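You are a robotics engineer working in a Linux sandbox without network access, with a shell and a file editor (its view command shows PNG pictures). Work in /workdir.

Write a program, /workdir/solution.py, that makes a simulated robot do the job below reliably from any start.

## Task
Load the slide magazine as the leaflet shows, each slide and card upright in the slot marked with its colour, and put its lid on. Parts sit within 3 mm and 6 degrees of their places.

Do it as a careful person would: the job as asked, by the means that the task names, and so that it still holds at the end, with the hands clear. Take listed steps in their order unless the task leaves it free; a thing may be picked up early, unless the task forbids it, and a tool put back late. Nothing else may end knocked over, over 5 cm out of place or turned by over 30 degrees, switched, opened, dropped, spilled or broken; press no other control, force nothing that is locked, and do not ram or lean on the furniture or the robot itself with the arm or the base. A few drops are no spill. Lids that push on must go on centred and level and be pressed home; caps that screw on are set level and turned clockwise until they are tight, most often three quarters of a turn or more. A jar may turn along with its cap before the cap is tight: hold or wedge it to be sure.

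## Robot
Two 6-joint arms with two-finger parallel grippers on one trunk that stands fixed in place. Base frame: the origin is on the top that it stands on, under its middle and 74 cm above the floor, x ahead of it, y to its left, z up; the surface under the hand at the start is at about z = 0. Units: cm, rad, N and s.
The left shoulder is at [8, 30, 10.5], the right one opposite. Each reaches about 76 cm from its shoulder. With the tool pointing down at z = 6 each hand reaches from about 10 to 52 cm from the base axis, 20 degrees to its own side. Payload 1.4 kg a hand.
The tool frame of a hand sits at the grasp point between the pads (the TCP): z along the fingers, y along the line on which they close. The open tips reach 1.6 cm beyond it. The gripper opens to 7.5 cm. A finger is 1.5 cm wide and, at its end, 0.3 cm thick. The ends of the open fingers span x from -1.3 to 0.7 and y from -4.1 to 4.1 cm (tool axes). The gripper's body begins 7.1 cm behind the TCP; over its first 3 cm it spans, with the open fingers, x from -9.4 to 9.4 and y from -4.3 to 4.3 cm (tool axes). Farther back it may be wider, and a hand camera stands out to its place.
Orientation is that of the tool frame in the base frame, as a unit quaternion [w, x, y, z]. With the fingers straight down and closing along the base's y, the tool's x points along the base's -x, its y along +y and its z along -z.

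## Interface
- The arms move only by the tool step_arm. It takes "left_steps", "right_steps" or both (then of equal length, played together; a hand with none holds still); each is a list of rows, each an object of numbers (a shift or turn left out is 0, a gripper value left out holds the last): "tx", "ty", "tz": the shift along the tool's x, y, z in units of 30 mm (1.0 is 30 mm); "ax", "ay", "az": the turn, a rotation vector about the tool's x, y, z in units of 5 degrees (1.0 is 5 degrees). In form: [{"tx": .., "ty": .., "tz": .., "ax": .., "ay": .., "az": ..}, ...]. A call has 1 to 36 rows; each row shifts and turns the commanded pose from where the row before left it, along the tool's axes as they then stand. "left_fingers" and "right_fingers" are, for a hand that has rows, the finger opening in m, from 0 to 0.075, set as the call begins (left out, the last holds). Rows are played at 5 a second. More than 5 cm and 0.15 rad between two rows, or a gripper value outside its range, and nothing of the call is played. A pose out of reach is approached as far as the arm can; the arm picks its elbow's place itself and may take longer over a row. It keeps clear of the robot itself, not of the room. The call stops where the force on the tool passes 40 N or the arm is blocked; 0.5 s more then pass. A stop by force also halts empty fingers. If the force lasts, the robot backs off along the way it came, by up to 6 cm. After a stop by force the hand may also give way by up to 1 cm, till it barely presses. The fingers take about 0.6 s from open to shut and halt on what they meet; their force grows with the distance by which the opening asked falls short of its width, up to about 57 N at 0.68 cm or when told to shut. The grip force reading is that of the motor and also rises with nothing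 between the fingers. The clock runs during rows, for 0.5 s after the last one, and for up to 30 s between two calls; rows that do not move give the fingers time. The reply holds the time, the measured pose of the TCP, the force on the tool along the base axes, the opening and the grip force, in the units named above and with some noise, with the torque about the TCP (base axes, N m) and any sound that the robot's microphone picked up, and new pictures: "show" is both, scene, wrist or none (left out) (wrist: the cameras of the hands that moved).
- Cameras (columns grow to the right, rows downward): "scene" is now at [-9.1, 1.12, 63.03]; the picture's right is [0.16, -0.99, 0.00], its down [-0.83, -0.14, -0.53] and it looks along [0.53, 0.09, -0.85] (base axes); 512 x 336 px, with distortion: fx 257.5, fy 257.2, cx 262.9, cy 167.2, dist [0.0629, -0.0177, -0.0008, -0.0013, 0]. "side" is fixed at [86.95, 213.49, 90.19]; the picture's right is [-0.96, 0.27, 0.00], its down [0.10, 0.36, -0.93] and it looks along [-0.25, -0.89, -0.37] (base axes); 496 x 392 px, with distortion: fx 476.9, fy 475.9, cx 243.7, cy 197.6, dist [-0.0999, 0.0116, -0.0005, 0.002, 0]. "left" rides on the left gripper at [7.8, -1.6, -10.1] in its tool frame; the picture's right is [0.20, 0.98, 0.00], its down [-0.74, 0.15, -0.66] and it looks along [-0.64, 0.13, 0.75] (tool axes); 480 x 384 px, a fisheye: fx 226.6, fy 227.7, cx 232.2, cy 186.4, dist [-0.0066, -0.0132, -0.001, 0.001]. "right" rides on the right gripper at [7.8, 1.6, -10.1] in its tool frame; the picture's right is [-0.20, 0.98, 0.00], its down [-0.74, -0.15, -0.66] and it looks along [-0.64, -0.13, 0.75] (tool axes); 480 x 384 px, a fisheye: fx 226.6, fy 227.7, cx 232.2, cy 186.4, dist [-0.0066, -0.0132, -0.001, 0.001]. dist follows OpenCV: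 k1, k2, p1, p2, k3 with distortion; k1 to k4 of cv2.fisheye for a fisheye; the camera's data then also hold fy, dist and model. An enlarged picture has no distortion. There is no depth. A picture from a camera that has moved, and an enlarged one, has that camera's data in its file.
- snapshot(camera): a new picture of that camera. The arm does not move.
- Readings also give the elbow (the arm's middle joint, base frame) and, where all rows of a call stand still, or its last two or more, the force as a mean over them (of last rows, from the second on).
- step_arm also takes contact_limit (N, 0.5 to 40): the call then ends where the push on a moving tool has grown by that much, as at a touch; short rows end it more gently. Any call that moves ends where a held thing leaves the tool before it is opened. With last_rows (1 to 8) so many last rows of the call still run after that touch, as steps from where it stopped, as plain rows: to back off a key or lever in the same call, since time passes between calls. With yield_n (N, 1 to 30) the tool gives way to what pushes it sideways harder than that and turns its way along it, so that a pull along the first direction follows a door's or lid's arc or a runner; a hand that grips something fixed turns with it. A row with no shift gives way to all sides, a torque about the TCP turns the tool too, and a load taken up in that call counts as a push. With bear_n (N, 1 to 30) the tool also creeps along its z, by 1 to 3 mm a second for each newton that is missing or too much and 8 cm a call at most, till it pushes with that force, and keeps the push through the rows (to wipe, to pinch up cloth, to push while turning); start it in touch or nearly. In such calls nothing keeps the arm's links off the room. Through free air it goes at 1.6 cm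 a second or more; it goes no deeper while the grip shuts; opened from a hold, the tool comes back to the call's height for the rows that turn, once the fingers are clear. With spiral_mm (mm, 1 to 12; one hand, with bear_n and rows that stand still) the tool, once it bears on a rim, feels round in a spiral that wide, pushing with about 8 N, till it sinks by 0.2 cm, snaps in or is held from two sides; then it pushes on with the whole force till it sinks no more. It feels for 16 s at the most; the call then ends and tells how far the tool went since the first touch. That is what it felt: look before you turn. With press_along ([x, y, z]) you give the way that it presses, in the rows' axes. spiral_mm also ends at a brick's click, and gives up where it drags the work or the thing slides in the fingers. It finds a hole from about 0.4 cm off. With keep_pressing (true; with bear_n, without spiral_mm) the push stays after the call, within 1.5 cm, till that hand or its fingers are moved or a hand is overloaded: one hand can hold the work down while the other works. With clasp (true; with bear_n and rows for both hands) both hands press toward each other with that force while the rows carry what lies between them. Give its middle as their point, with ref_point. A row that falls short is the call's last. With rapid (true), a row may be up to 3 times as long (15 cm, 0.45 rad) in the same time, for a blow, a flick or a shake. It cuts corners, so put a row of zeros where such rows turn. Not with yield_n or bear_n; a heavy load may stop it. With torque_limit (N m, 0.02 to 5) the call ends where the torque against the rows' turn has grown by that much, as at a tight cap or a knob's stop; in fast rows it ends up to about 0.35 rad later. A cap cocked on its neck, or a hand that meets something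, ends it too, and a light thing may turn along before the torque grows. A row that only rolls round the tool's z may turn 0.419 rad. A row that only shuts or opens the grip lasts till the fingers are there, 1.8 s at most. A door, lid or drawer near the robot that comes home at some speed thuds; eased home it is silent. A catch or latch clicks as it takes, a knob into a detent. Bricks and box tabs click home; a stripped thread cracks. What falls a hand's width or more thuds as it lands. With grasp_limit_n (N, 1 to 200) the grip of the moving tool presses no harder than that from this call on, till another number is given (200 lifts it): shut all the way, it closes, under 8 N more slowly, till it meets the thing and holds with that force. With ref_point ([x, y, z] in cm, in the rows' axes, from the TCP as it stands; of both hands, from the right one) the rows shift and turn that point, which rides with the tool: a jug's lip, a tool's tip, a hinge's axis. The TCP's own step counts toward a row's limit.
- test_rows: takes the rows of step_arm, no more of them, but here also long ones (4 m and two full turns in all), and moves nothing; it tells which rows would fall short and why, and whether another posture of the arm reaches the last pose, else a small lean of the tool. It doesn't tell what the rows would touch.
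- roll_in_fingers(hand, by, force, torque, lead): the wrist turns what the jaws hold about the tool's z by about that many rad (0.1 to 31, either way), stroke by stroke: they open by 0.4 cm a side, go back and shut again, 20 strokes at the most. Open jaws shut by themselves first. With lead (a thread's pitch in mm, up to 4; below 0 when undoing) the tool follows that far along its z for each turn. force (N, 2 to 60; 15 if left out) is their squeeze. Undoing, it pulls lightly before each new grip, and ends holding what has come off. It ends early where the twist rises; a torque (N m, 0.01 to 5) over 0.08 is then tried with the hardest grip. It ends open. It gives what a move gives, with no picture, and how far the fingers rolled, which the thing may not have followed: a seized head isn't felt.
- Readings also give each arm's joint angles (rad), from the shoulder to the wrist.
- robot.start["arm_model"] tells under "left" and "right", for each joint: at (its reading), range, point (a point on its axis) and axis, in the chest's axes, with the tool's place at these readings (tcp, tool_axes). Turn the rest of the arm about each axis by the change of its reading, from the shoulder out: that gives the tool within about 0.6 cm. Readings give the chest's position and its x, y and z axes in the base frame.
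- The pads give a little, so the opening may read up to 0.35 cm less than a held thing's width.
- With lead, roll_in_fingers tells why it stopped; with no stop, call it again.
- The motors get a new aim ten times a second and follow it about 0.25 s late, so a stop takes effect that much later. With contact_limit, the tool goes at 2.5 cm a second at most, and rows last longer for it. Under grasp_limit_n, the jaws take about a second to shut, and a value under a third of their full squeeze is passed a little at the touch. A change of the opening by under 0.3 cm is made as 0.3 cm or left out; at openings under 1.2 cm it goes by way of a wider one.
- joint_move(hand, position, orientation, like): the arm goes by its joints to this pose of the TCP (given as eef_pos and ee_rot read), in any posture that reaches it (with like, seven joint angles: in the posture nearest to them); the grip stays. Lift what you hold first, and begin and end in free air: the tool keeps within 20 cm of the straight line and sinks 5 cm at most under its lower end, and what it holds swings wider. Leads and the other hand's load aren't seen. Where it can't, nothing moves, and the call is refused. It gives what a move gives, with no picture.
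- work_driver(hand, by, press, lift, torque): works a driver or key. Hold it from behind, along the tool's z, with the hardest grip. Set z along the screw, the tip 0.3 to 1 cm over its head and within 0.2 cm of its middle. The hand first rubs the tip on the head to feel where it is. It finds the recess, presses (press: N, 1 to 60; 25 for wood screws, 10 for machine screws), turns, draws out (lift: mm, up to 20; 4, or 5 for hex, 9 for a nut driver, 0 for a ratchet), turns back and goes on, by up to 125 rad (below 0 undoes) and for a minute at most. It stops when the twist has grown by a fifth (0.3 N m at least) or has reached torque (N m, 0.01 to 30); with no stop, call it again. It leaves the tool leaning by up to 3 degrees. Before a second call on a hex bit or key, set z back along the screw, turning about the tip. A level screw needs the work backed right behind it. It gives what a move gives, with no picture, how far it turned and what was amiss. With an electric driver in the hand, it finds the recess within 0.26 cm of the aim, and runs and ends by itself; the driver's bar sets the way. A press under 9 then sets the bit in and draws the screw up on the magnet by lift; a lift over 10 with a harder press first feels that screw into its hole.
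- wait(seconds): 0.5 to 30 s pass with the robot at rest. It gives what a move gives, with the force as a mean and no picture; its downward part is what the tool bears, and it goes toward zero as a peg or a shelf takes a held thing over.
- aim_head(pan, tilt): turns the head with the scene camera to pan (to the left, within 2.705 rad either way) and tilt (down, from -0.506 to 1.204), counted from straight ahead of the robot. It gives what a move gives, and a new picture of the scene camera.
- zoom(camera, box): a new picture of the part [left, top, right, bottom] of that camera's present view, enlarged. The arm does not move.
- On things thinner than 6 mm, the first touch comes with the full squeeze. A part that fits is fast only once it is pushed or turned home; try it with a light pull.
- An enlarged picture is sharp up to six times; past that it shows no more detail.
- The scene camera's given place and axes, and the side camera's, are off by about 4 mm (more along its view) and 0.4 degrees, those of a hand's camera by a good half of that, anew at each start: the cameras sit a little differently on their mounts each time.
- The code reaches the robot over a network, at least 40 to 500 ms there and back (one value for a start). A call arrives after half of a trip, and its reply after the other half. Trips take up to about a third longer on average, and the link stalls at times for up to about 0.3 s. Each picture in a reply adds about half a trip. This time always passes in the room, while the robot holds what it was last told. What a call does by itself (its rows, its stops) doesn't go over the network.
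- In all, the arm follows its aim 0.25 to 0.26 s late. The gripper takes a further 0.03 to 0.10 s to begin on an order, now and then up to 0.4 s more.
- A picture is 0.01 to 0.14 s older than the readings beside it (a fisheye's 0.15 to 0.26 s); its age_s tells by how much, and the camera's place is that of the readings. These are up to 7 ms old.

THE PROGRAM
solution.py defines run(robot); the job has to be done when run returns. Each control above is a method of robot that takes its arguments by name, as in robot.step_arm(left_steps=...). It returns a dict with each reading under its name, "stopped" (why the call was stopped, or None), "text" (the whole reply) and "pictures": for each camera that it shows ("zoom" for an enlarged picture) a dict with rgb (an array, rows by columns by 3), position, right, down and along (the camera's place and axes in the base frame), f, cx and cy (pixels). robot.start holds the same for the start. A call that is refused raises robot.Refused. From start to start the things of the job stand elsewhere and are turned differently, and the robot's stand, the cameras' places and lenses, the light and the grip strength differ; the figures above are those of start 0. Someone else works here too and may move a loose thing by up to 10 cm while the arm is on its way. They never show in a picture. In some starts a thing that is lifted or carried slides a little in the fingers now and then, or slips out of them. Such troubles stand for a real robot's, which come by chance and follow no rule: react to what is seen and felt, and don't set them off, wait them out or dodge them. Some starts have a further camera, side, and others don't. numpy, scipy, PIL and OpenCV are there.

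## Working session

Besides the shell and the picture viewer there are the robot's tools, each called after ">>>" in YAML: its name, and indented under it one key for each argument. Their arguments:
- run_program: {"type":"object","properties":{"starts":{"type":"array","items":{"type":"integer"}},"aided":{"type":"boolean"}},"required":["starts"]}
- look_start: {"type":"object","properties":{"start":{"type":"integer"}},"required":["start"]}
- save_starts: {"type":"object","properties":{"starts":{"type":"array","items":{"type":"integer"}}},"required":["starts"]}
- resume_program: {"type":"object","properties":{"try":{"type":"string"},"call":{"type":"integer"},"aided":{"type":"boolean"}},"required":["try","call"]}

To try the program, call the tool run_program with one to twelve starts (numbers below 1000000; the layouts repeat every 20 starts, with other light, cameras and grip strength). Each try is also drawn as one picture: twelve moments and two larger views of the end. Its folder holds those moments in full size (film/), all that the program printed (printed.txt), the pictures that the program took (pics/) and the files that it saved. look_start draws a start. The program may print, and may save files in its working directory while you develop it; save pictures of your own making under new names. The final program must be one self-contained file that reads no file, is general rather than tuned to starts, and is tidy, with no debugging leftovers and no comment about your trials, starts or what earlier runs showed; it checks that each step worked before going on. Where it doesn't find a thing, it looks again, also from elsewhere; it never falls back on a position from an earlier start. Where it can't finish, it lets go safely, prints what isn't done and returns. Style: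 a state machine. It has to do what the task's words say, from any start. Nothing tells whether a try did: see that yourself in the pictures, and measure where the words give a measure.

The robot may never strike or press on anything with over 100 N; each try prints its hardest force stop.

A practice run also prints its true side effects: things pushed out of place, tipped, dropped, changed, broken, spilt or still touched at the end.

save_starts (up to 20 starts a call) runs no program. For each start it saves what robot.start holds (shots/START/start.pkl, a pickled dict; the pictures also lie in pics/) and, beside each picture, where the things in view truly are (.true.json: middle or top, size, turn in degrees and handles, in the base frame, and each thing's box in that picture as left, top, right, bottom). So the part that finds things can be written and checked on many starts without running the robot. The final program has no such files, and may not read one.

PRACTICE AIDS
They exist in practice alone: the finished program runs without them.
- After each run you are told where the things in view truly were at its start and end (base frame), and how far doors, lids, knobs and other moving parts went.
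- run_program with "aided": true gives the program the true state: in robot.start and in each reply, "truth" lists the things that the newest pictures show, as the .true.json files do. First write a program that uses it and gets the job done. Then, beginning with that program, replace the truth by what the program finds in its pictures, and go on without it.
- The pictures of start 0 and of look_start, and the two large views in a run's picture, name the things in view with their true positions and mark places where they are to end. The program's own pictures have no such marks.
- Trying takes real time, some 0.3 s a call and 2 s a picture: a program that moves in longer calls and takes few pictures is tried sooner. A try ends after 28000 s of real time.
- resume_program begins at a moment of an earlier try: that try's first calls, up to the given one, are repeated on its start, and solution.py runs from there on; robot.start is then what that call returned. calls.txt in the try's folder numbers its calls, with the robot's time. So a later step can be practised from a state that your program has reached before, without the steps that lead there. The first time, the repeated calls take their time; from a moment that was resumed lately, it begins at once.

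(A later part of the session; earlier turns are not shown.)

>>> run_program:
  starts: [2,4,6,11,13]
  aided: true

```text
start 2: the program ran to its end; ended at 775 s after 240 calls; force stops 0; side effects: none; picture: runs/036_start2/film.png
truly, at the start (base frame, cm): slide magazine middle [23.0, 29.5, 1.9], turned -85.0 degrees; index card middle [9.4, -3.5, 3.8], turned -116.0 degrees; yellow slide middle [16.3, 11.0, 3.3], turned -116.0 degrees; blue slide middle [12.9, 3.8, 3.3], turned -116.0 degrees; white slide middle [20.5, 4.5, 4.5], turned -116.0 degrees; red slide middle [26.4, 59.6, 4.5], turned -118.0 degrees; teal slide middle [24.0, 11.7, 4.5], turned -116.0 degrees; black slide middle [19.8, 18.2, 3.3], turned -116.0 degrees; index card middle [18.7, 59.2, 3.8], turned -118.0 degrees; orange slide middle [22.4, 66.3, 3.3], turned -118.0 degrees; purple slide middle [17.1, -2.7, 4.5], turned -116.0 degrees; green slide middle [15.0, 52.1, 3.3], turned -118.0 degrees; pink slide middle [18.9, 45.5, 4.5], turned -118.0 degrees; grey slide middle [22.7, 52.6, 4.5], turned -118.0 degrees; brown slide middle [11.2, 45.0, 3.3], turned -118.0 degrees; magazine lid middle [38.9, 4.7, 3.6], turned -130.0 degrees
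truly, at the end (base frame, cm): slide magazine middle [23.0, 29.5, 1.9], turned -85.0 degrees; index card middle [9.4, -3.6, 3.8], turned -116.0 degrees; yellow slide middle [14.9, 8.2, 3.3], turned -115.0 degrees; blue slide middle [12.6, 3.3, 3.3], turned -115.0 degrees; white slide middle [20.5, 4.4, 4.5], turned -116.0 degrees; red slide middle [26.4, 59.6, 4.5], turned -118.0 degrees; teal slide middle [23.9, 11.7, 4.5], turned -115.0 degrees; black slide middle [18.3, 15.4, 3.3], turned -115.0 degrees; index card middle [18.7, 59.2, 3.8], turned -118.0 degrees; orange slide middle [22.4, 66.3, 3.3], turned -118.0 degrees; purple slide middle [17.0, -2.8, 4.5], turned -115.0 degrees; green slide middle [15.0, 52.1, 3.3], turned -118.0 degrees; pink slide middle [18.9, 45.5, 4.5], turned -118.0 degrees; grey slide middle [22.7, 52.6, 4.5], turned -118.0 degrees; brown slide middle [11.2, 45.0, 3.3], turned -118.0 degrees; magazine lid middle [23.7, 29.6, 6.2], turned 95.0 degrees
Trouble: practice drop
Trouble: practice drop
Trouble: practice drop
Trouble: practice drop
The magazine is loaded and its lid is on.

start 4: the program ran to its end; ended at 2123 s after 515 calls; force stops 0; side effects: none; picture: runs/036_start4/film.png
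truly, at the start (base frame, cm): slide magazine middle [30.3, -26.6, 1.9], turned -37.0 degrees; index card middle [55.5, -55.8, 3.8], turned -35.0 degrees; yellow slide middle [42.4, -46.5, 3.3], turned -35.0 degrees; blue slide middle [49.0, -51.2, 3.3], turned -35.0 degrees; white slide middle [49.5, -43.5, 4.5], turned -35.0 degrees; red slide middle [13.8, 7.4, 4.5], turned -38.0 degrees; teal slide middle [43.0, -38.8, 4.5], turned -35.0 degrees; black slide middle [35.9, -41.9, 3.3], turned -35.0 degrees; index card middle [12.9, -0.3, 3.8], turned -38.0 degrees; orange slide middle [6.6, 4.6, 3.3], turned -38.0 degrees; purple slide middle [56.0, -48.1, 4.5], turned -35.0 degrees; green slide middle [19.3, -5.2, 3.3], turned -38.0 degrees; pink slide middle [26.5, -2.4, 4.5], turned -38.0 degrees; grey slide middle [20.1, 2.5, 4.5], turned -38.0 degrees; brown slide middle [25.6, -10.1, 3.3], turned -38.0 degrees; magazine lid middle [62.9, -34.3, 3.6], turned 98.0 degrees
truly, at the end (base frame, cm): slide magazine middle [30.3, -26.6, 1.9], turned -37.0 degrees; index card middle [55.4, -55.9, 3.8], turned -35.0 degrees; yellow slide middle [42.4, -46.6, 3.3], turned -35.0 degrees; blue slide middle [48.9, -51.2, 3.3], turned -35.0 degrees; white slide middle [49.5, -43.5, 4.5], turned -35.0 degrees; red slide middle [13.8, 7.4, 4.5], turned -38.0 degrees; teal slide middle [43.0, -38.9, 4.5], turned -35.0 degrees; black slide middle [35.9, -42.0, 3.3], turned -35.0 degrees; index card middle [12.9, -0.3, 3.8], turned -38.0 degrees; orange slide middle [6.6, 4.6, 3.3], turned -38.0 degrees; purple slide middle [56.0, -48.2, 4.5], turned -35.0 degrees; green slide middle [19.3, -5.2, 3.3], turned -38.0 degrees; pink slide middle [26.5, -2.4, 4.5], turned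 -38.0 degrees; grey slide middle [20.1, 2.5, 4.5], turned -38.0 degrees; brown slide middle [25.6, -10.1, 3.3], turned -38.0 degrees; magazine lid middle [42.6, -25.1, 3.6], turned -59.0 degrees
Trouble: practice drop
Trouble: the right arm was stopped: stopped in row 6 (right hand): the held thing left the tool; the commanded pose is now the measured one
Trouble: practice drop
Trouble: practice drop
Trouble: practice drop
Trouble: the lid can't be brought to its place
Trouble: the lid can't be brought to its place
Trouble: the lid can't be brought to its place
Trouble: the lid can't be brought to its place
Trouble: the lid can't be brought to its place
Trouble: the lid can't be brought to its place
The magazine is loaded and its lid is on.

start 6: the program ran to its end; ended at 619 s after 199 calls; force stops 0; side effects: none; picture: runs/036_start6/film.png
truly, at the start (base frame, cm): slide magazine middle [40.2, 16.1, 1.9], turned -140.0 degrees; index card middle [12.5, -5.3, 3.8], turned -135.0 degrees; yellow slide middle [23.7, 6.1, 3.3], turned -135.0 degrees; blue slide middle [18.1, 0.4, 3.3], turned -135.0 degrees; white slide middle [25.6, -1.4, 4.5], turned -135.0 degrees; red slide middle [68.6, 37.3, 4.5], turned -136.0 degrees; teal slide middle [31.2, 4.2, 4.5], turned -135.0 degrees; black slide middle [29.4, 11.7, 3.3], turned -135.0 degrees; index card middle [61.1, 39.3, 3.8], turned -136.0 degrees; orange slide middle [66.9, 44.9, 3.3], turned -136.0 degrees; purple slide middle [20.0, -7.1, 4.5], turned -135.0 degrees; green slide middle [55.3, 33.8, 3.3], turned -136.0 degrees; pink slide middle [57.0, 26.3, 4.5], turned -136.0 degrees; grey slide middle [62.8, 31.8, 4.5], turned -136.0 degrees; brown slide middle [49.6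, 28.3, 3.3], turned -136.0 degrees; magazine lid middle [32.3, -20.5, 3.6], turned -92.0 degrees
truly, at the end (base frame, cm): slide magazine middle [40.2, 16.1, 1.9], turned -140.0 degrees; index card middle [12.4, -5.3, 3.8], turned -134.0 degrees; yellow slide middle [23.6, 6.2, 3.3], turned -134.0 degrees; blue slide middle [18.0, 0.4, 3.3], turned -134.0 degrees; white slide middle [25.5, -1.3, 4.5], turned -134.0 degrees; red slide middle [68.6, 37.3, 4.5], turned -136.0 degrees; teal slide middle [29.0, 2.3, 4.5], turned -134.0 degrees; black slide middle [29.1, 11.9, 3.3], turned -134.0 degrees; index card middle [61.1, 39.3, 3.8], turned -136.0 degrees; orange slide middle [66.9, 44.9, 3.3], turned -136.0 degrees; purple slide middle [19.9, -7.1, 4.5], turned -134.0 degrees; green slide middle [55.3, 33.8, 3.3], turned -136.0 degrees; pink slide middle [57.0, 26.3, 4.5], turned -136.0 degrees; grey slide middle [62.8, 31.8, 4.5], turned -136.0 degrees; brown slide middle [49.6, 28.3, 3.3], turned -136.0 degrees; magazine lid middle [40.6, 15.5, 6.2], turned 40.0 degrees
Trouble: practice drop
Trouble: practice drop
Trouble: practice drop
Trouble: practice drop
The magazine is loaded and its lid is on.

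start 11: the program ran to its end; ended at 4056 s after 1076 calls; force stops 0; side effects: none; picture: runs/036_start11/film.png
truly, at the start (base frame, cm): slide magazine middle [39.3, 17.6, 1.9], turned -130.0 degrees; index card middle [8.1, -7.2, 3.8], turned -129.0 degrees; yellow slide middle [18.2, 5.2, 3.3], turned -129.0 degrees; blue slide middle [13.1, -1.0, 3.3], turned -129.0 degrees; white slide middle [20.8, -2.1, 4.5], turned -129.0 degrees; red slide middle [70.1, 31.7, 4.5], turned -145.0 degrees; teal slide middle [25.8, 4.1, 4.5], turned -129.0 degrees; black slide middle [23.2, 11.4, 3.3], turned -129.0 degrees; index card middle [63.0, 34.8, 3.8], turned -145.0 degrees; orange slide middle [69.6, 39.4, 3.3], turned -145.0 degrees; purple slide middle [15.7, -8.3, 4.5], turned -129.0 degrees; green slide middle [56.4, 30.3, 3.3], turned -145.0 degrees; pink slide middle [56.9, 22.6, 4.5], turned -145.0 degrees; grey slide middle [63.5, 27.1, 4.5], turned -145.0 degrees; brown slide middle [49.9, 25.7, 3.3], turned -145.0 degrees; magazine lid middle [33.6, -14.1, 3.6], turned -21.0 degrees
truly, at the end (base frame, cm): slide magazine middle [39.3, 17.6, 1.9], turned -130.0 degrees; index card middle [8.1, -7.2, 3.8], turned -129.0 degrees; yellow slide middle [18.1, 5.2, 3.3], turned -129.0 degrees; blue slide middle [13.1, -1.0, 3.3], turned -129.0 degrees; white slide middle [20.8, -2.1, 4.5], turned -129.0 degrees; red slide middle [70.1, 31.7, 4.5], turned -145.0 degrees; teal slide middle [25.8, 4.1, 4.5], turned -129.0 degrees; black slide middle [23.2, 11.4, 3.3], turned -129.0 degrees; index card middle [63.0, 34.8, 3.8], turned -145.0 degrees; orange slide middle [69.6, 39.4, 3.3], turned -145.0 degrees; purple slide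 middle [15.7, -8.3, 4.5], turned -129.0 degrees; green slide middle [56.4, 30.3, 3.3], turned -145.0 degrees; pink slide middle [56.9, 22.6, 4.5], turned -145.0 degrees; grey slide middle [63.5, 27.1, 4.5], turned -145.0 degrees; brown slide middle [49.9, 25.7, 3.3], turned -145.0 degrees; magazine lid middle [43.7, -3.3, 3.4], turned 134.0 degrees
Trouble: practice drop
Trouble: practice drop
Trouble: the lid can't be brought to its place
Trouble: the right arm was stopped: stopped in row 28 (right hand): the arm was blocked; the commanded pose is now the measured one
Trouble: the right arm was stopped: stopped in row 28 (right hand): the arm was blocked; the commanded pose is now the measured one
Trouble: the lid can't be brought to its place
Trouble: the right arm is held up
Trouble: the right arm is held up
Trouble: the right arm is held up
Trouble: the right arm is held up
Trouble: the right arm is held up
Trouble: the right arm is held up
Trouble: the right arm is held up
Trouble: the right arm was stopped: stopped in row 5 (right hand): the arm was blocked; the commanded pose is now the measured one
Trouble: the right arm is held up
Trouble: the right arm was stopped: stopped in row 5 (right hand): the arm was blocked (forearm on something outside); the commanded pose is now the measured one
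Trouble: the right arm was stopped: stopped in row 5 (right hand): the arm was blocked (forearm on something outside); the commanded pose is now the measured one
Trouble: the right arm is held up
Trouble: the right arm was stopped: stopped in row 5 (right hand): the arm was blocked; the commanded pose is now the measured one
Trouble: the right arm was stopped: stopped in row 5 (right hand): the arm was blocked; the commanded pose is now the measured one
Trouble: the right arm is held up
Trouble: the right arm was stopped: stopped in row 4 (right hand): the arm was blocked; the commanded pose is now the measured one
Trouble: the right arm is held up
Trouble: the right arm is held up
Not in place: lid

start 13: the program ran to its end; ended at 1315 s after 363 calls; force stops 0; side effects: none; picture: runs/036_start13/film.png
truly, at the start (base frame, cm): slide magazine middle [13.7, -5.4, 1.9], turned 178.0 degrees; index card middle [25.8, -40.4, 3.8], turned -89.0 degrees; yellow slide middle [25.4, -24.4, 3.3], turned -89.0 degrees; blue slide middle [25.6, -32.4, 3.3], turned -89.0 degrees; white slide middle [32.1, -28.3, 4.5], turned -89.0 degrees; red slide middle [37.0, 25.8, 4.5], turned -111.0 degrees; teal slide middle [31.9, -20.3, 4.5], turned -89.0 degrees; black slide middle [25.2, -16.4, 3.3], turned -89.0 degrees; index card middle [29.4, 24.5, 3.8], turned -111.0 degrees; orange slide middle [32.3, 31.9, 3.3], turned -111.0 degrees; purple slide middle [32.3, -36.3, 4.5], turned -89.0 degrees; green slide middle [26.5, 17.0, 3.3], turned -111.0 degrees; pink slide middle [31.2, 10.9, 4.5], turned -111.0 degrees; grey slide middle [34.1, 18.3, 4.5], turned -111.0 degrees; brown slide middle [23.6, 9.5, 3.3], turned -111.0 degrees; magazine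 lid middle [49.8, -41.4, 3.6], turned -84.0 degrees
truly, at the end (base frame, cm): slide magazine middle [13.7, -5.4, 1.9], turned 178.0 degrees; index card middle [25.7, -40.6, 3.8], turned -89.0 degrees; yellow slide middle [25.2, -25.6, 3.3], turned -89.0 degrees; blue slide middle [25.5, -32.6, 3.3], turned -89.0 degrees; white slide middle [32.0, -28.4, 4.5], turned -89.0 degrees; red slide middle [37.0, 25.8, 4.5], turned -111.0 degrees; teal slide middle [31.8, -20.4, 4.5], turned -89.0 degrees; black slide middle [25.1, -16.6, 3.3], turned -89.0 degrees; index card middle [29.4, 24.5, 3.8], turned -111.0 degrees; orange slide middle [32.3, 31.9, 3.3], turned -111.0 degrees; purple slide middle [32.2, -36.4, 4.5], turned -89.0 degrees; green slide middle [26.5, 17.0, 3.3], turned -111.0 degrees; pink slide middle [31.2, 10.9, 4.5], turned -111.0 degrees; grey slide middle [34.1, 18.3, 4.5], turned -111.0 degrees; brown slide middle [23.6, 9.5, 3.3], turned -111.0 degrees; magazine lid middle [16.8, -35.3, 3.4], turned -156.0 degrees
Trouble: the right arm was stopped: stopped in row 6 (right hand): the held thing left the tool; the commanded pose is now the measured one
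Trouble: practice drop
Trouble: the lid isn't where it was
Trouble: practice drop
Trouble: the magazine isn't where it was
Trouble: practice drop
Trouble: the fingers missed the lid
Trouble: the fingers missed the lid
Trouble: the fingers missed the lid
Trouble: the fingers missed the lid
Trouble: the lid can't be brought to its place
Trouble: the lid isn't where it was
The magazine is loaded and its lid is on.
```

```bash
cd /workdir/dev; for n in 2 4 6; do echo == $n; grep -E "DROP|SCAN|FOUND|RESULT|OFFER|TAKE_OVER|PRINT|APPROACH|SET_DOWN|SOUND" ../runs/036_start$n/log.txt | sed 's/  */ /g; s/\[ /[/g' | cut -c1-150; done
```

```text
== 2
[35 88s] APPROACH left lid op=3.99 grip=[0. 0.34 7.58 119.27 119.27 -15.7 ] cost=1.05 q=[0.68 0.49 1.39 1.01 1.57 -0.02]
[37 94s] APPROACH left lid op=3.99 grip=[0. 0.34 7.58 119.27 119.27 -15.7 ] cost=1.07 q=[0.64 0.49 1.39 1.01 1.56 -0.05]
[48 114s] DROP lid 0.01 [37.5 8.9 8.4]
[48 114s] PRINT Trouble: practice drop
[66 170s] SCAN [38. 9.] 15 sure 0.35 [36.43 8.39 0.09 -1.67 -0.28 -104.76]
[66 170s] FOUND lid [36.4 8.4 3.6] up [0. 0. 1.] n [0.97 -0.25 0. ] None snap [0.09 0.03] truth ([36.8, 8.5, 3.6], -105.0, 0)
[66 170s] APPROACH left lid op=7.49 grip=[-0. -0.34 7.58 -119.27 119.27 15.7 ] cost=1.02 q=[0.63 0.33 1.61 0.97 1.66 0.36]
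[74 205s] RESULT lid held again 1
[78 212s] DROP lid 0.39 [36.2 16.3 9.2]
[78 212s] PRINT Trouble: practice drop
[94 268s] SCAN [36. 16.] 15 sure 0.32 [35.27 16.48 -0.21 0.25 1.4 109.74]
[94 268s] FOUND lid [35.3 16.5 3.6] up [0. 0. 1.] n [-0.94 -0.34 0. ] None snap [0.21 0.02] truth ([35.2, 16.9, 3.6], -70.0, 0)
[94 268s] APPROACH left lid op=7.49 grip=[0. 0.34 7.58 119.27 119.27 -15.7 ] cost=1.43 q=[0.45 0.16 1.83 0.97 1.75 0.78]
[102 305s] RESULT lid held again 1
[105 311s] DROP lid 0.07 [35.5 22.5 8.8]
[105 311s] PRINT Trouble: practice drop
[120 362s] SCAN [35. 23.] 15 sure 0.24 [40.72 29.61 3.11 119.63 16.41 -118.81]
[131 414s] SCAN [41. 30.] 10 sure 0.22 [40.7 29.57 3.34 119.37 16.16 -119.36]
[131 414s] FOUND lid [37.3 28.7 3.3] up [-0.96 -0.26 0. ] n [0.26 -0.96 0. ] None snap [0.2 0.01] truth ([36.9, 29.1, 3.3], 15.0, 90)
[131 414s] APPROACH left lid op=7.46 grip=[-3.65 3.53 2.8 -77.6 54.34 -54.34] cost=7.20 q=[0.1 0.18 1.83 1. 1.25 -1.18]
[138 451s] OFFER left lid op=5.54 taker=[1.26 0. 7.37 159.66 0. -83.11] w=5.0 up=True at=[34.83 -8.89 13.31 7.26 14.4 -106.42] cost=5.22 q=[0.52 0.43 
[146 473s] TAKE_OVER left lid op=5.54 off=[-0.09 -0.34 -0.48 -0.34 0.3 -0.01]
[159 503s] RESULT lid held again 2
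[162 509s] DROP lid 0.1 [25.9 26.1 9.6]
[162 509s] PRINT Trouble: practice drop
[177 576s] SCAN [26. 26.] 15 sure 0.22 [25.83 23.56 4.82 68.12 78.38 -78.42]
[187 635s] SCAN [26. 24.] 10 sure 0.06 [27.92 22.03 7.66 97.36 32.39 -59.08]
[187 635s] FOUND lid [25.6 20. 4.6] up [-0.06 -1. -0.05] n [0.98 -0.05 -0.2 ] None snap [0. 0.] truth ([25.5, 20.5, 4.6], -16.0, 93)
[187 635s] APPROACH right lid op=7.49 grip=[-0.98 0. 7.49 171.67 0. 54.13] cost=7.27 q=[1.01 0.41 1.91 -0.09 1.03 -0.14] off=[23.1 -22.23 4.82 -101.7 
[198 689s] SET_DOWN right lid op=4.92 off=[0.17 -0.06 7.34 0.16 0.19 0.7 ]
[208 711s] APPROACH left lid op=7.46 grip=[-0. -0.34 7.58 -119.27 119.27 15.7 ] cost=3.04 q=[1.07 0.61 1.2 1.26 1.33 -1.27]
[239 768s] RESULT lid OK 1 ([23.7, 29.6, 6.2], 95.0, 0)
[240 775s] PRINT The magazine is loaded and its lid is on.
== 4
[26 65s] APPROACH right lid op=4.01 grip=[-0. -0.97 7.54 -104.09 104.09 37.89] cost=0.68 q=[-0.11 0.73 1.14 0.59 1.41 -0.19]
[28 71s] APPROACH right lid op=4.01 grip=[-0. -1.17 7.44 -97.52 97.52 45.48] cost=0.91 q=[-0.21 0.73 1.23 0.37 1.22 -0.31]
[40 92s] DROP lid 0.17 [62.5 -37.4 9. ]
[40 92s] PRINT Trouble: practice drop
[55 142s] SCAN [62. -37.] 15 sure 0.34 [60.97 -40.76 0.09 0.27 0.26 -72.91]
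[55 142s] FOUND lid [61. -40.8 3.6] up [0. 0. 1.] n [0.96 0.29 0. ] None snap [0.09 0.01] truth ([61.5, -41.5, 3.6], 107.0, 0)
[55 142s] APPROACH right lid op=7.5 grip=[-0. -0.97 7.54 -104.09 104.09 37.89] cost=1.37 q=[-0.27 0.72 1.13 0.67 1.21 -0.46]
[61 177s] PRINT Trouble: the right arm was stopped: stopped in row 6 (right hand): the held thing left the tool; the commanded pose is now the measure
[76 225s] SCAN [61. -41.] 15 sure 0.34 [60.92 -40.83 -0.03 -0.09 0.08 -73.48]
[76 225s] FOUND lid [60.9 -40.8 3.6] up [0. 0. 1.] n [0.96 0.28 0. ] None snap [0.03 0. ] truth ([61.3, -41.7, 3.6], 106.0, 0)
[76 225s] APPROACH right lid op=7.5 grip=[-0. -0.97 7.54 -104.09 104.09 37.89] cost=1.85 q=[-0.27 0.72 1.14 0.66 1.22 -0.45]
[84 260s] RESULT lid held again 2
[88 267s] DROP lid 0.23 [49.9 -37.8 6.6]
[88 267s] PRINT Trouble: practice drop
[104 324s] SCAN [50. -38.] 15 sure 0.35 [52.09 -34.25 -0.03 -0.29 0.14 71.16]
[104 324s] FOUND lid [52.1 -34.2 3.6] up [0. 0. 1.] n [-0.95 0.32 0. ] None snap [0.03 0.01] truth ([52.5, -35.1, 3.6], 71.0, 0)
[104 324s] APPROACH right lid op=7.5 grip=[0. 0.6 7.61 113.44 113.44 -25.15] cost=0.46 q=[-0.07 0.5 1.42 0.8 1.68 0.23]
[112 361s] RESULT lid held again 1
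[115 366s] DROP lid 0.03 [54.2 -38. 9. ]
[115 366s] PRINT Trouble: practice drop
[130 416s] SCAN [54. -38.] 15 sure 0.36 [54.05 -36.9 -0.02 0.02 0.11 77.17]
[130 416s] FOUND lid [54.1 -36.9 3.6] up [0. 0. 1.] n [-0.98 0.22 0. ] None snap [0.02 0. ] truth ([54.4, -37.7, 3.6], 77.0, 0)
[130 416s] APPROACH right lid op=7.49 grip=[0. 0.97 7.54 104.09 104.09 -37.89] cost=0.59 q=[-0.13 0.36 1.72 0.37 1.63 0.07]
[137 452s] RESULT lid held again 1
[141 459s] DROP lid 0.4 [43.2 -34.3 12.5]
[141 459s] PRINT Trouble: practice drop
[156 517s] SCAN [43. -34.] 15 sure 0.09 [59.17 -20.11 4.25 -99.39 40.31 92.12]
[166 563s] SCAN [59. -20.] 10 sure 0.09 [50.62 -6.77 3.7 58. 62.97 -60.38]
[176 609s] SCAN [66. -34.] 15 sure 0.13 [79.57 -28.84 3.68 -33.42 90.2 26.27]
[186 644s] SCAN [80. -29.] 10 sure 0.11 [83.86 -26.16 4.63 -34.53 98.5 26.92]
[196 686s] SCAN [55. -14.] 15 sure 0.09 [43.46 -5.24 4.95 -25.62 -35.5 48.05]
[206 731s] SCAN [43. -5.] 10 sure 0.10 [43.75 -3.86 1.6 20.41 5.25 -130.29]
[216 789s] SCAN [32. -14.] 15 sure 0.09 [26.61 -2.76 10.69 -41.13 105.98 65.2 ]
[226 840s] SCAN [27. -3.] 10 sure 0.04 [35.96 2.83 4.23 28.37 91.94 -32.68]
[236 890s] SCAN [20. -34.] 15 sure 0.07 [24.03 -47.96 6.47 -73.17 -39.49 119.06]
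[247 942s] SCAN [24. -48.] 10 sure 0.02 [14.16 -56.05 3.84 105.24 41.31 -102.94]
[257 989s] SCAN [32. -54.] 15 sure 0.03 [33.35 -78.62 3.08 -5.12 32.07 83.82]
[268 1043s] SCAN [55. -54.] 15 sure 0.05 [75.42 -55.52 4.22 25.68 64.63 -20.35]
[268 1043s] FOUND lid [82.3 -27. 3.3] up [0.79 0.61 -0. ] n [-0.61 0.79 0. ] None snap [0.52 0.1 ] truth ([42.6, -25.1, 3.6], -59.0, 180)
[268 1043s] PRINT Trouble: the lid can't be brought to its place
[282 1094s] SCAN [79. -29.] 15 sure 0.11 [84.36 -28.28 5.3 -28.28 97.14 11.99]
[288 1125s] SCAN [84. -28.] 10 sure 0.06 [88.5 -28.51 6.43 -49.87 109.38 42.09]
[290 1142s] SCAN [102. -29.] 15 sure 0.03 [96.84 -17.12 4.58 93.27 60.28 -76.89]
[291 1142s] SCAN [91. -9.] 15 sure 0.01 [89.28 -11.84 4.34 -72.97 69.7 63.07]
[300 1174s] SCAN [68. -9.] 15 sure 0.07 [72.28 7.68 2.8 -108.62 6.75 116.6 ]
[302 1196s] SCAN [72. 8.] 10 sure 0.05 [68.73 3.89 3.64 58.04 71.6 -68.51]
[311 1228s] SCAN [57. -29.] 15 sure 0.09 [62.79 -13.8 3.37 -118.79 12.02 119.8 ]
[321 1266s] SCAN [63. -14.] 10 sure 0.09 [60.79 -19.87 6.47 -98.36 73.6 116.7 ]
[331 1314s] SCAN [68. -49.] 15 sure 0.16 [75.45 -61.83 4.1 7.25 33.19 -66.59]
[341 1350s] SCAN [75. -62.] 10 sure 0.14 [71.48 -67.73 5.07 -7.43 43.72 -104.2 ]
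[341 1350s] FOUND lid [76.8 -63.2 7.2] up [0.36 -0.39 0.85] n [0.89 0.41 -0.2 ] None snap [0. 0.] truth ([42.6, -25.1, 3.6], -59.0, 180)
[341 1350s] APPROACH right lid op=7.5 grip=[-3.57 -4.87 2.8 52.38 90.73 90.73] cost=7.88 q=[-0.48 1.16 0.64 0.33 1.71 1.74]
[343 1370s] PRINT Trouble: the lid can't be brought to its place
[357 1407s] SCAN [76. -62.] 15 sure 0.16 [84.92 -55.9 3.28 24.48 24.84 1.14]
[359 1428s] SCAN [85. -56.] 10 sure 0.17 [86.89 -52.8 2.82 9.46 29.39 -52.13]
[359 1428s] FOUND lid [88.2 -54.1 5.9] up [0.35 -0.35 0.87] n [0.79 0.61 -0.08] None snap [0. 0.] truth ([42.6, -25.1, 3.6], -59.0, 180)
[359 1428s] PRINT Trouble: the lid can't be brought to its place
[364 1436s] SCAN [87. -53.] 15 sure 0.07 [89.42 -42.18 4.36 23.76 53.05 -85.34]
[365 1436s] SCAN [89. -42.] 10 sure 0.22 [90.62 -47.62 3.4 17.53 24.11 -16.39]
[365 1436s] FOUND lid [91.9 -48.9 6.5] up [0.35 -0.35 0.87] n [0.33 0.91 0.23] None snap [0. 0.] truth ([42.6, -25.1, 3.6], -59.0, 180)
[365 1436s] PRINT Trouble: the lid can't be brought to its place
[370 1463s] SCAN [91. -48.] 15 sure 0.06 [97.64 -51.99 5.56 28.92 -65.01 -123.24]
[371 1463s] SCAN [113. -48.] 15 sure 0.07 [95.54 -41.27 3.98 91.54 58.38 -81.73]
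[372 1463s] SCAN [96. -41.] 10 sure 0.04 [93.98 -41.02 3.48 71.53 53.41 -85.91]
[373 1463s] SCAN [102. -28.] 15 sure 0.04 [95.64 -16.49 5.6 100.68 63.32 -66.11]
[382 1513s] SCAN [79. -28.] 15 sure 0.15 [65.31 -15.18 3.05 -27.35 -4.21 97.53]
[393 1556s] SCAN [65. -15.] 10 sure 0.05 [61.69 -18.86 5.01 -103.7 43.21 99.52]
[393 1556s] FOUND lid [64. -14.4 6.3] up [-0.35 0.22 0.91] n [-0.93 -0.2 -0.31] None snap [0. 0.] truth ([42.6, -25.1, 3.6], -59.0, 180)
[393 1556s] PRINT Trouble: the lid can't be brought to its place
[408 1617s] SCAN [65. -15.] 15 sure 0.06 [58.92 -4.68 1.81 31.91 14.63 -127.26]
[410 1637s] SCAN [88. -15.] 15 sure 0.06 [89.21 -5.83 3.86 72.62 65.11 -67.28]
[411 1637s] SCAN [89. -6.] 10 sure 0.05 [81.07 -10.82 3.62 -63.24 75.82 64.64]
[412 1637s] SCAN [77. 5.] 15 sure 0.07 [65.69 12.36 5.1 86.82 79.83 -62.12]
[413 1637s] SCAN [66. 12.] 10 sure 0.01 [59.54 5.89 3.66 -86.63 59.03 81.26]
[422 1680s] SCAN [54. 5.] 15 sure 0.05 [44.14 -1.93 1.62 12.98 -27.41 48.69]
[432 1732s] SCAN [43. -15.] 15 sure 0.10 [42.83 -6.11 6.39 -44.26 -41.57 32.6 ]
[442 1777s] SCAN [43. -6.] 10 sure 0.11 [48.93 -6.97 8.25 100.52 92.13 -104.63]
[452 1830s] SCAN [54. -35.] 15 sure 0.13 [58.38 -55.44 6.41 -86.88 62.51 90.15]
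[462 1882s] SCAN [58. -55.] 10 sure 0.04 [61.19 -71.87 3.61 3.28 71.14 -12.68]
[472 1926s] SCAN [77. -35.] 15 sure 0.10 [81.76 -53.6 3.8 13. 45.34 -87.76]
[476 1953s] SCAN [82. -54.] 10 sure 0.18 [83.19 -59.53 2.9 17.2 38.45 -38.91]
[476 1953s] FOUND lid [84.9 -61.2 5.6] up [0.47 -0.46 0.75] n [0.66 0.75 0.04] None snap [0. 0.] truth ([42.6, -25.1, 3.6], -59.0, 180)
[476 1953s] PRINT Trouble: the lid can't be brought to its place
[482 1968s] SCAN [83. -60.] 15 sure 0.08 [77.66 -47.54 5.2 25.31 90.6 -1.17]
[491 2000s] SCAN [78. -48.] 10 sure 0.08 [83.76 -50.86 4.19 26.25 65. -20.62]
[493 2022s] SCAN [106. -60.] 15 sure 0.07 [97.79 -42.29 6.75 96.72 35.59 -57.69]
[494 2022s] SCAN [98. -42.] 10 sure 0.04 [93.45 -41.5 3.6 63.59 47.68 -84.05]
[495 2022s] SCAN [95. -40.] 15 sure 0.06 [95.26 -41.27 3.65 87.13 59.69 -85.63]
[504 2066s] SCAN [72. -40.] 15 sure 0.10 [73.8 -52.98 5.28 51.03 90.54 -63.31]
[514 2100s] SCAN [74. -53.] 10 sure 0.21 [76.61 -62.96 4.98 4.31 44.17 -74.85]
[514 2100s] FOUND lid [78.3 -64.6 7.7] up [0.47 -0.46 0.75] n [0.88 0.3 -0.36] None snap [0. 0.] truth ([42.6, -25.1, 3.6], -59.0, 180)
[514 2100s] RESULT lid FAILED ([42.6, -25.1, 3.6], -59.0, 180)
[515 2123s] PRINT The magazine is loaded and its lid is on.
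== 6
[26 64s] APPROACH left lid op=7.5 grip=[1.07 0. 7.5 166.3 0. -68.88] cost=1.34 q=[1.01 0.69 1.25 0.52 1.16 -0.45]
[39 94s] DROP lid 0.11 [30.3 -20.4 10.2]
[39 94s] PRINT Trouble: practice drop
[54 134s] SCAN [30. -20.] 15 sure 0.38 [30.09 -19.48 0.31 -0.18 0.55 83.03]
[54 134s] FOUND lid [30.1 -19.5 3.6] up [0. 0. 1.] n [-0.99 0.12 0. ] None snap [0.31 0.01] truth ([30.8, -19.1, 3.6], -97.0, 0)
[54 134s] APPROACH left lid op=7.5 grip=[0. 1.26 7.37 94.15 94.15 -49.01] cost=0.99 q=[1.33 0.79 1.1 0.78 2.45 0.99]
[61 171s] RESULT lid held again 1
[65 178s] DROP lid 0.16 [31.5 -14.4 8.4]
[65 178s] PRINT Trouble: practice drop
[80 226s] SCAN [31. -14.] 15 sure 0.37 [29.93 -14.99 0.06 -0.38 0.76 103.69]
[80 226s] FOUND lid [29.9 -15. 3.6] up [0. 0. 1.] n [-0.97 -0.24 0. ] None snap [0.06 0.01] truth ([30.3, -14.8, 3.6], -76.0, 0)
[80 226s] APPROACH left lid op=7.5 grip=[0.73 0. 7.6 173.87 0. -46.59] cost=1.19 q=[1.05 0.59 1.29 0.75 1.43 -0.24]
[88 263s] RESULT lid held again 1
[91 270s] SOUND ['heard: thud']
[92 273s] DROP lid 0.56 [40.3 -4.7 15.4]
[92 273s] PRINT Trouble: practice drop
[107 326s] SCAN [40. -5.] 15 sure 0.33 [39.8 -8.15 0.05 -0.23 0.2 -28.45]
[107 326s] FOUND lid [39.8 -8.1 3.6] up [0. 0. 1.] n [0.48 0.88 0. ] None snap [0.05 0.01] truth ([40.2, -8.1, 3.6], -29.0, 0)
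[107 326s] APPROACH left lid op=7.5 grip=[-0.73 0. 7.6 0. 150. -0. ] cost=1.18 q=[0.89 0.61 1.25 0.79 1.77 0.35]
[115 365s] RESULT lid held again 1
[119 374s] DROP lid 0.58 [34.7 2.9 12.6]
[119 374s] PRINT Trouble: practice drop
[134 426s] SCAN [35. 3.] 15 sure 0.14 [33.6 -1.08 6.31 1.35 119.08 -0.44]
[144 481s] SCAN [34. -1.] 10 sure 0.15 [33.62 -1.32 4.82 0.9 110.35 -0.52]
[144 481s] FOUND lid [37. -1.4 3.6] up [0.94 -0.01 -0.35] n [0.02 1. 0. ] None snap [0. 0.] truth ([37.6, -1.6, 3.8], 179.0, 111)
[145 512s] APPROACH right lid op=7.5 grip=[-3.55 -5.07 2.8 -84.92 35.18 -35.18] cost=3.08 q=[0.39 0.48 1.56 1.02 0.73 -0.98]
[153 528s] OFFER right lid op=5.55 taker=[0. 0.73 7.6 110.4 110.4 -29.58] w=1.2 up=True at=[30.6 -2.38 16.18 -30.43 -1.14 4.95] cost=1.31 q=[1.09 -0.6
[161 549s] TAKE_OVER right lid op=5.55 off=[-1.5 0.45 -0.6 -3.21 0.12 2.92]
[198 612s] RESULT lid OK 2 ([40.6, 15.5, 6.2], 40.0, 0)
[199 619s] PRINT The magazine is loaded and its lid is on.
```

```bash
cd /workdir/dev; for n in 11 13; do echo == $n; grep -E "DROP|SCAN|FOUND|RESULT|OFFER|TAKE_OVER|PRINT|APPROACH|SET_DOWN|SOUND" ../runs/036_start$n/log.txt | sed 's/  */ /g; s/\[ /[/g' | cut -c1-150 | head -48; done
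```

```text
== 11
[27 63s] APPROACH left lid op=4.0 grip=[0. 1.07 7.5 100.84 100.84 -41.77] cost=0.68 q=[0.86 0.69 1.19 0.81 0.9 -0.92]
[39 88s] DROP lid 0.52 [32.5 2.8 8.9]
[39 88s] PRINT Trouble: practice drop
[54 142s] SCAN [32. 3.] 15 sure 0.40 [33.4 3.28 0.03 -0.42 -0.09 160.93]
[54 142s] FOUND lid [33.4 3.3 3.6] up [0. 0. 1.] n [-0.33 -0.95 0. ] None snap [0.03 0.01] truth ([33.4, 3.4, 3.6], -19.0, 0)
[54 142s] APPROACH left lid op=7.49 grip=[-0. -0.6 7.61 -113.44 113.44 25.15] cost=0.51 q=[0.69 0.34 1.61 1.03 1.17 -1.19]
[62 183s] RESULT lid held again 1
[66 190s] DROP lid 0.21 [39.2 -0.1 11.3]
[66 190s] PRINT Trouble: practice drop
[81 243s] SCAN [39. -0.] 15 sure 0.08 [46.38 -13.86 3.65 -30.44 84.31 32.83]
[91 284s] SCAN [46. -14.] 10 sure 0.03 [45.19 -12.67 3.78 -27.19 90.32 36.65]
[101 325s] SCAN [62. -0.] 15 sure 0.04 [63.89 4.54 1.81 39.52 -26.18 151.09]
[111 382s] SCAN [50. 20.] 15 sure 0.09 [68.02 14.52 3.17 -21.81 -14.23 149.42]
[121 427s] SCAN [68. 15.] 10 sure 0.05 [77.96 4.49 0.53 -3.49 -6.9 139.37]
[131 478s] SCAN [28. 20.] 15 sure 0.06 [42.97 20.89 6.65 37.63 89.59 -52.78]
[142 539s] SCAN [43. 21.] 10 sure 0.07 [32.04 12.68 6.75 -41.77 86.75 36.53]
[152 597s] SCAN [16. -0.] 15 sure 0.10 [43.72 -3.09 1.71 -16.66 5.6 140.48]
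[162 642s] SCAN [44. -3.] 10 sure 0.09 [46.65 -14.26 4.29 -40.88 86.15 19.75]
[172 681s] SCAN [28. -20.] 15 sure 0.09 [37.72 -33.21 3.95 35.15 92.75 -30.63]
[183 730s] SCAN [38. -33.] 10 sure 0.04 [46.89 -36.91 3.47 34.83 79.11 -38.33]
[193 771s] SCAN [50. -20.] 15 sure 0.08 [43. -1.04 3.72 38.65 87.4 -34.76]
[203 817s] SCAN [43. -1.] 10 sure 0.11 [46.68 -14.26 3.93 -35.39 89.54 26.26]
[203 817s] FOUND lid [49.5 -12. 3.6] up [0.77 0.63 -0.09] n [-0.63 0.77 -0.07] None snap [0. 0.] truth ([43.7, -3.3, 3.4], 134.0, 150)
[203 817s] PRINT Trouble: the lid can't be brought to its place
[217 875s] SCAN [47. -14.] 15 sure 0.09 [42.72 -28.15 3.46 51.44 89.17 -61.97]
[220 905s] PRINT Trouble: the right arm was stopped: stopped in row 28 (right hand): the arm was blocked; the commanded pose is now the measured one
[235 947s] SCAN [47. -14.] 15 sure 0.09 [42.21 -28.32 3.52 54.11 88.38 -66.97]
[238 977s] PRINT Trouble: the right arm was stopped: stopped in row 28 (right hand): the arm was blocked; the commanded pose is now the measured one
[253 1018s] SCAN [47. -14.] 15 sure 0.09 [40.76 -27.57 4.27 54.4 88.3 -69.79]
[264 1070s] SCAN [41. -28.] 10 sure 0.03 [53.56 -28.37 3. 22.12 71.76 -28.25]
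[266 1092s] SCAN [69. -14.] 15 sure 0.14 [68.47 -22.58 4.3 98.16 58.7 -77.4 ]
[267 1092s] SCAN [68. -23.] 10 sure 0.04 [65.53 -21.83 4.5 81.64 64.41 -93.91]
[276 1127s] SCAN [58. 5.] 15 sure 0.04 [67.51 4.98 4.27 -128.53 16.34 122.72]
[286 1181s] SCAN [35. 5.] 15 sure 0.04 [41.05 3.19 6.58 48.14 68.38 11.93]
[296 1236s] SCAN [24. -14.] 15 sure 0.10 [36.16 -26.85 3.37 31.39 84.81 -30.49]
[307 1284s] SCAN [36. -27.] 10 sure 0.02 [44.8 -23.59 3.74 -34.07 89.33 32.11]
[317 1329s] SCAN [35. -34.] 15 sure 0.07 [17.12 -39.63 4.23 -94.69 36.24 93.6 ]
[327 1364s] SCAN [17. -40.] 10 sure 0.06 [10.18 -38.87 3.77 -125.78 12.31 119.3 ]
[338 1408s] SCAN [58. -34.] 15 sure 0.04 [69.79 -27.79 7.04 -122.77 79.75 67.15]
[338 1408s] FOUND lid [67. -25.8 3.6] up [-0.41 -0.89 -0.2 ] n [0.9 -0.43 0.06] None snap [0. 0.] truth ([43.7, -3.3, 3.4], 134.0, 150)
[338 1408s] PRINT Trouble: the lid can't be brought to its place
[344 1430s] SCAN [68. -23.] 15 sure 0.03 [67.49 -28.68 3.57 -50.55 79.16 48.98]
[345 1430s] SCAN [91. -23.] 15 sure 0.01 [81.1 -35.57 5.66 -58.6 66.58 29.05]
[346 1430s] SCAN [80. -3.] 15 sure 0.02 [71.94 4.38 3.6 -16.95 -28.82 91.85]
[355 1478s] SCAN [57. -3.] 15 sure 0.06 [56.61 -23.2 6.9 -91.06 -42.96 108.45]
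[366 1520s] SCAN [57. -23.] 10 sure 0.02 [61.44 -33.76 3.54 -74.29 67.49 71.01]
[376 1559s] SCAN [46. -23.] 15 sure 0.05 [45.96 -20.52 7.21 -31.38 105.84 71.57]
[381 1589s] PRINT Trouble: the right arm is held up
== 13
[26 61s] APPROACH right lid op=4.0 grip=[-0. -0.6 7.61 -113.44 113.44 25.15] cost=0.40 q=[-0.28 0.46 1.47 0.8 1.41 -0.36]
[28 69s] APPROACH right lid op=4.0 grip=[-0. -0.6 7.61 -113.44 113.44 25.15] cost=0.40 q=[-0.29 0.4 1.56 0.77 1.41 -0.36]
[35 82s] PRINT Trouble: the right arm was stopped: stopped in row 6 (right hand): the held thing left the tool; the commanded pose is now the measured
[51 127s] SCAN [48. -41.] 15 sure 0.39 [48.18 -41.8 -0.09 -1.67 -1.99 -78.7 ]
[51 127s] FOUND lid [48.2 -41.8 3.6] up [0. 0. 1.] n [0.98 0.2 0. ] None snap [0.09 0.04] truth ([50.0, -41.5, 3.6], -78.0, 0)
[51 127s] APPROACH right lid op=7.5 grip=[-0. -0.97 7.54 -104.09 104.09 37.89] cost=0.63 q=[-0.36 0.23 1.87 0.42 1.22 -0.45]
[62 165s] DROP lid 0.03 [44.9 -47.4 7.9]
[62 165s] PRINT Trouble: practice drop
[77 208s] SCAN [45. -47.] 15 sure 0.41 [45.6 -48.92 0.22 -0.3 -1.43 -91.28]
[77 208s] FOUND lid [45.6 -48.9 3.6] up [0. 0. 1.] n [1. -0.02 0. ] None snap [0.22 0.02] truth ([46.8, -48.8, 3.6], -91.0, 0)
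[77 208s] APPROACH right lid op=7.49 grip=[-0. -0.6 7.61 -113.44 113.44 25.15] cost=0.90 q=[-0.47 0.41 1.53 0.8 1.38 -0.41]
[79 233s] PRINT Trouble: the lid isn't where it was
[93 274s] SCAN [46. -49.] 15 sure 0.44 [39.78 -51.83 0.29 -0.6 -1.34 -90.75]
[93 274s] FOUND lid [39.8 -51.8 3.6] up [0. 0. 1.] n [1. -0.01 0. ] None snap [0.29 0.02] truth ([41.0, -51.7, 3.6], -91.0, 0)
[93 274s] APPROACH right lid op=7.5 grip=[-0. -0.2 7.55 -122.05 122.05 10.68] cost=0.63 q=[-0.55 0.51 1.37 1.12 1.48 -0.53]
[102 308s] RESULT lid held again 2
[106 314s] DROP lid 0.06 [40.4 -45.6 8.3]
[106 314s] PRINT Trouble: practice drop
[121 365s] SCAN [41. -46.] 15 sure 0.38 [41.66 -41.55 3.29 -102.14 42.04 101.42]
[121 365s] FOUND lid [39.1 -39.1 3.3] up [-0.72 0.69 -0. ] n [-0.69 -0.72 0. ] None snap [0.06 0.02] truth ([40.7, -39.4, 3.3], -44.0, 90)
[121 365s] APPROACH right lid op=7.5 grip=[-3.65 -3.53 2.8 77.6 54.34 54.34] cost=3.11 q=[-0.23 0.3 1.69 0.98 1.27 -1.01]
[131 404s] OFFER right lid op=5.54 taker=[0. 0.6 7.61 113.44 113.44 -25.15] w=1.2 up=True at=[35.26 -5.95 13.13 -34.9 -3.83 60.98] cost=1.63 q=[0.33 -
[139 424s] TAKE_OVER right lid op=5.54 off=[-0.2 0.32 -1.29 1.56 2.37 0.35]
[153 451s] PRINT Trouble: the magazine isn't where it was
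[162 481s] RESULT lid held again 3
[165 487s] DROP lid 0.3 [15.3 -10.6 13. ]
[165 487s] PRINT Trouble: practice drop
[180 540s] SCAN [15. -11.] 15 sure 0.16 [13.03 -33.38 6.97 -23.11 146.73 9.88]
[190 591s] SCAN [13. -33.] 10 sure 0.20 [13.79 -35.26 7.42 -18.35 148.17 13.13]
[190 591s] FOUND lid [15.5 -34.5 4.4] up [0.48 0.22 -0.85] n [-0.27 0.96 0.1 ] None snap [0. 0.] truth ([16.8, -35.2, 3.4], -157.0, 150)
[190 591s] APPROACH left lid op=7.5 grip=[-3.24 5.42 2.8 88.44 19.61 19.61] cost=4.26 q=[1.22 0.7 1.69 -0.47 1.14 0.96]
[198 629s] PRINT Trouble: the fingers missed the lid
[214 674s] SCAN [13. -36.] 15 sure 0.36 [13.35 -35.33 6.7 -28.84 146.87 8.69]
[214 674s] FOUND lid [15. -34.6 3.6] up [0.47 0.2 -0.86] n [-0.38 0.92 0.01] None snap [0. 0.] truth ([16.8, -35.3, 3.4], -156.0, 150)
[214 674s] APPROACH left lid op=7.49 grip=[-3.02 5.52 2.8 89.44 11.77 11.77] cost=5.63 q=[1.34 0.72 1.94 -0.94 1.51 1.04]
[222 713s] PRINT Trouble: the fingers missed the lid
[238 758s] SCAN [13. -35.] 15 sure 0.37 [13.36 -35.3 6.67 -29.03 146.62 8.17]
[238 758s] FOUND lid [15.1 -34.6 3.6] up [0.47 0.2 -0.86] n [-0.38 0.92 0. ] None snap [0. 0.] truth ([16.8, -35.3, 3.4], -156.0, 150)
[238 758s] APPROACH left lid op=7.5 grip=[-3.02 5.52 2.8 89.44 11.77 11.77] cost=5.76 q=[1.34 0.73 1.94 -0.96 1.51 1.04]
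[246 797s] PRINT Trouble: the fingers missed the lid
[262 843s] SCAN [13. -35.] 15 sure 0.15 [13.69 -31.66 8.29 2.62 148.32 21. ]
[272 897s] SCAN [14. -32.] 10 sure 0.10 [13.96 -33.68 7.67 -12.02 150.64 14.22]
[272 897s] FOUND lid [15.5 -30.8 5.3] up [0.5 0.25 -0.83] n [-0.04 0.96 0.27] None snap [0. 0.] truth ([16.8, -35.3, 3.4], -156.0, 150)
[272 897s] APPROACH left lid op=7.47 grip=[-3.42 5.26 2.8 86.94 27.41 27.41] cost=4.17 q=[1.12 0.87 1.09 0.46 0.75 0.59]
[274 922s] APPROACH left lid op=7.47 grip=[-3.33 5.35 2.8 87.75 23.51 23.51] cost=4.34 q=[1.11 0.87 1.09 0.42 0.76 0.64]
[281 938s] PRINT Trouble: the fingers missed the lid
[297 993s] SCAN [15. -32.] 15 sure 0.15 [14.25 -33.66 7.74 -13.71 150.22 13.71]
[307 1047s] SCAN [14. -34.] 10 sure 0.30 [13.7 -35.34 6.94 -23.01 148.53 11.5 ]
```

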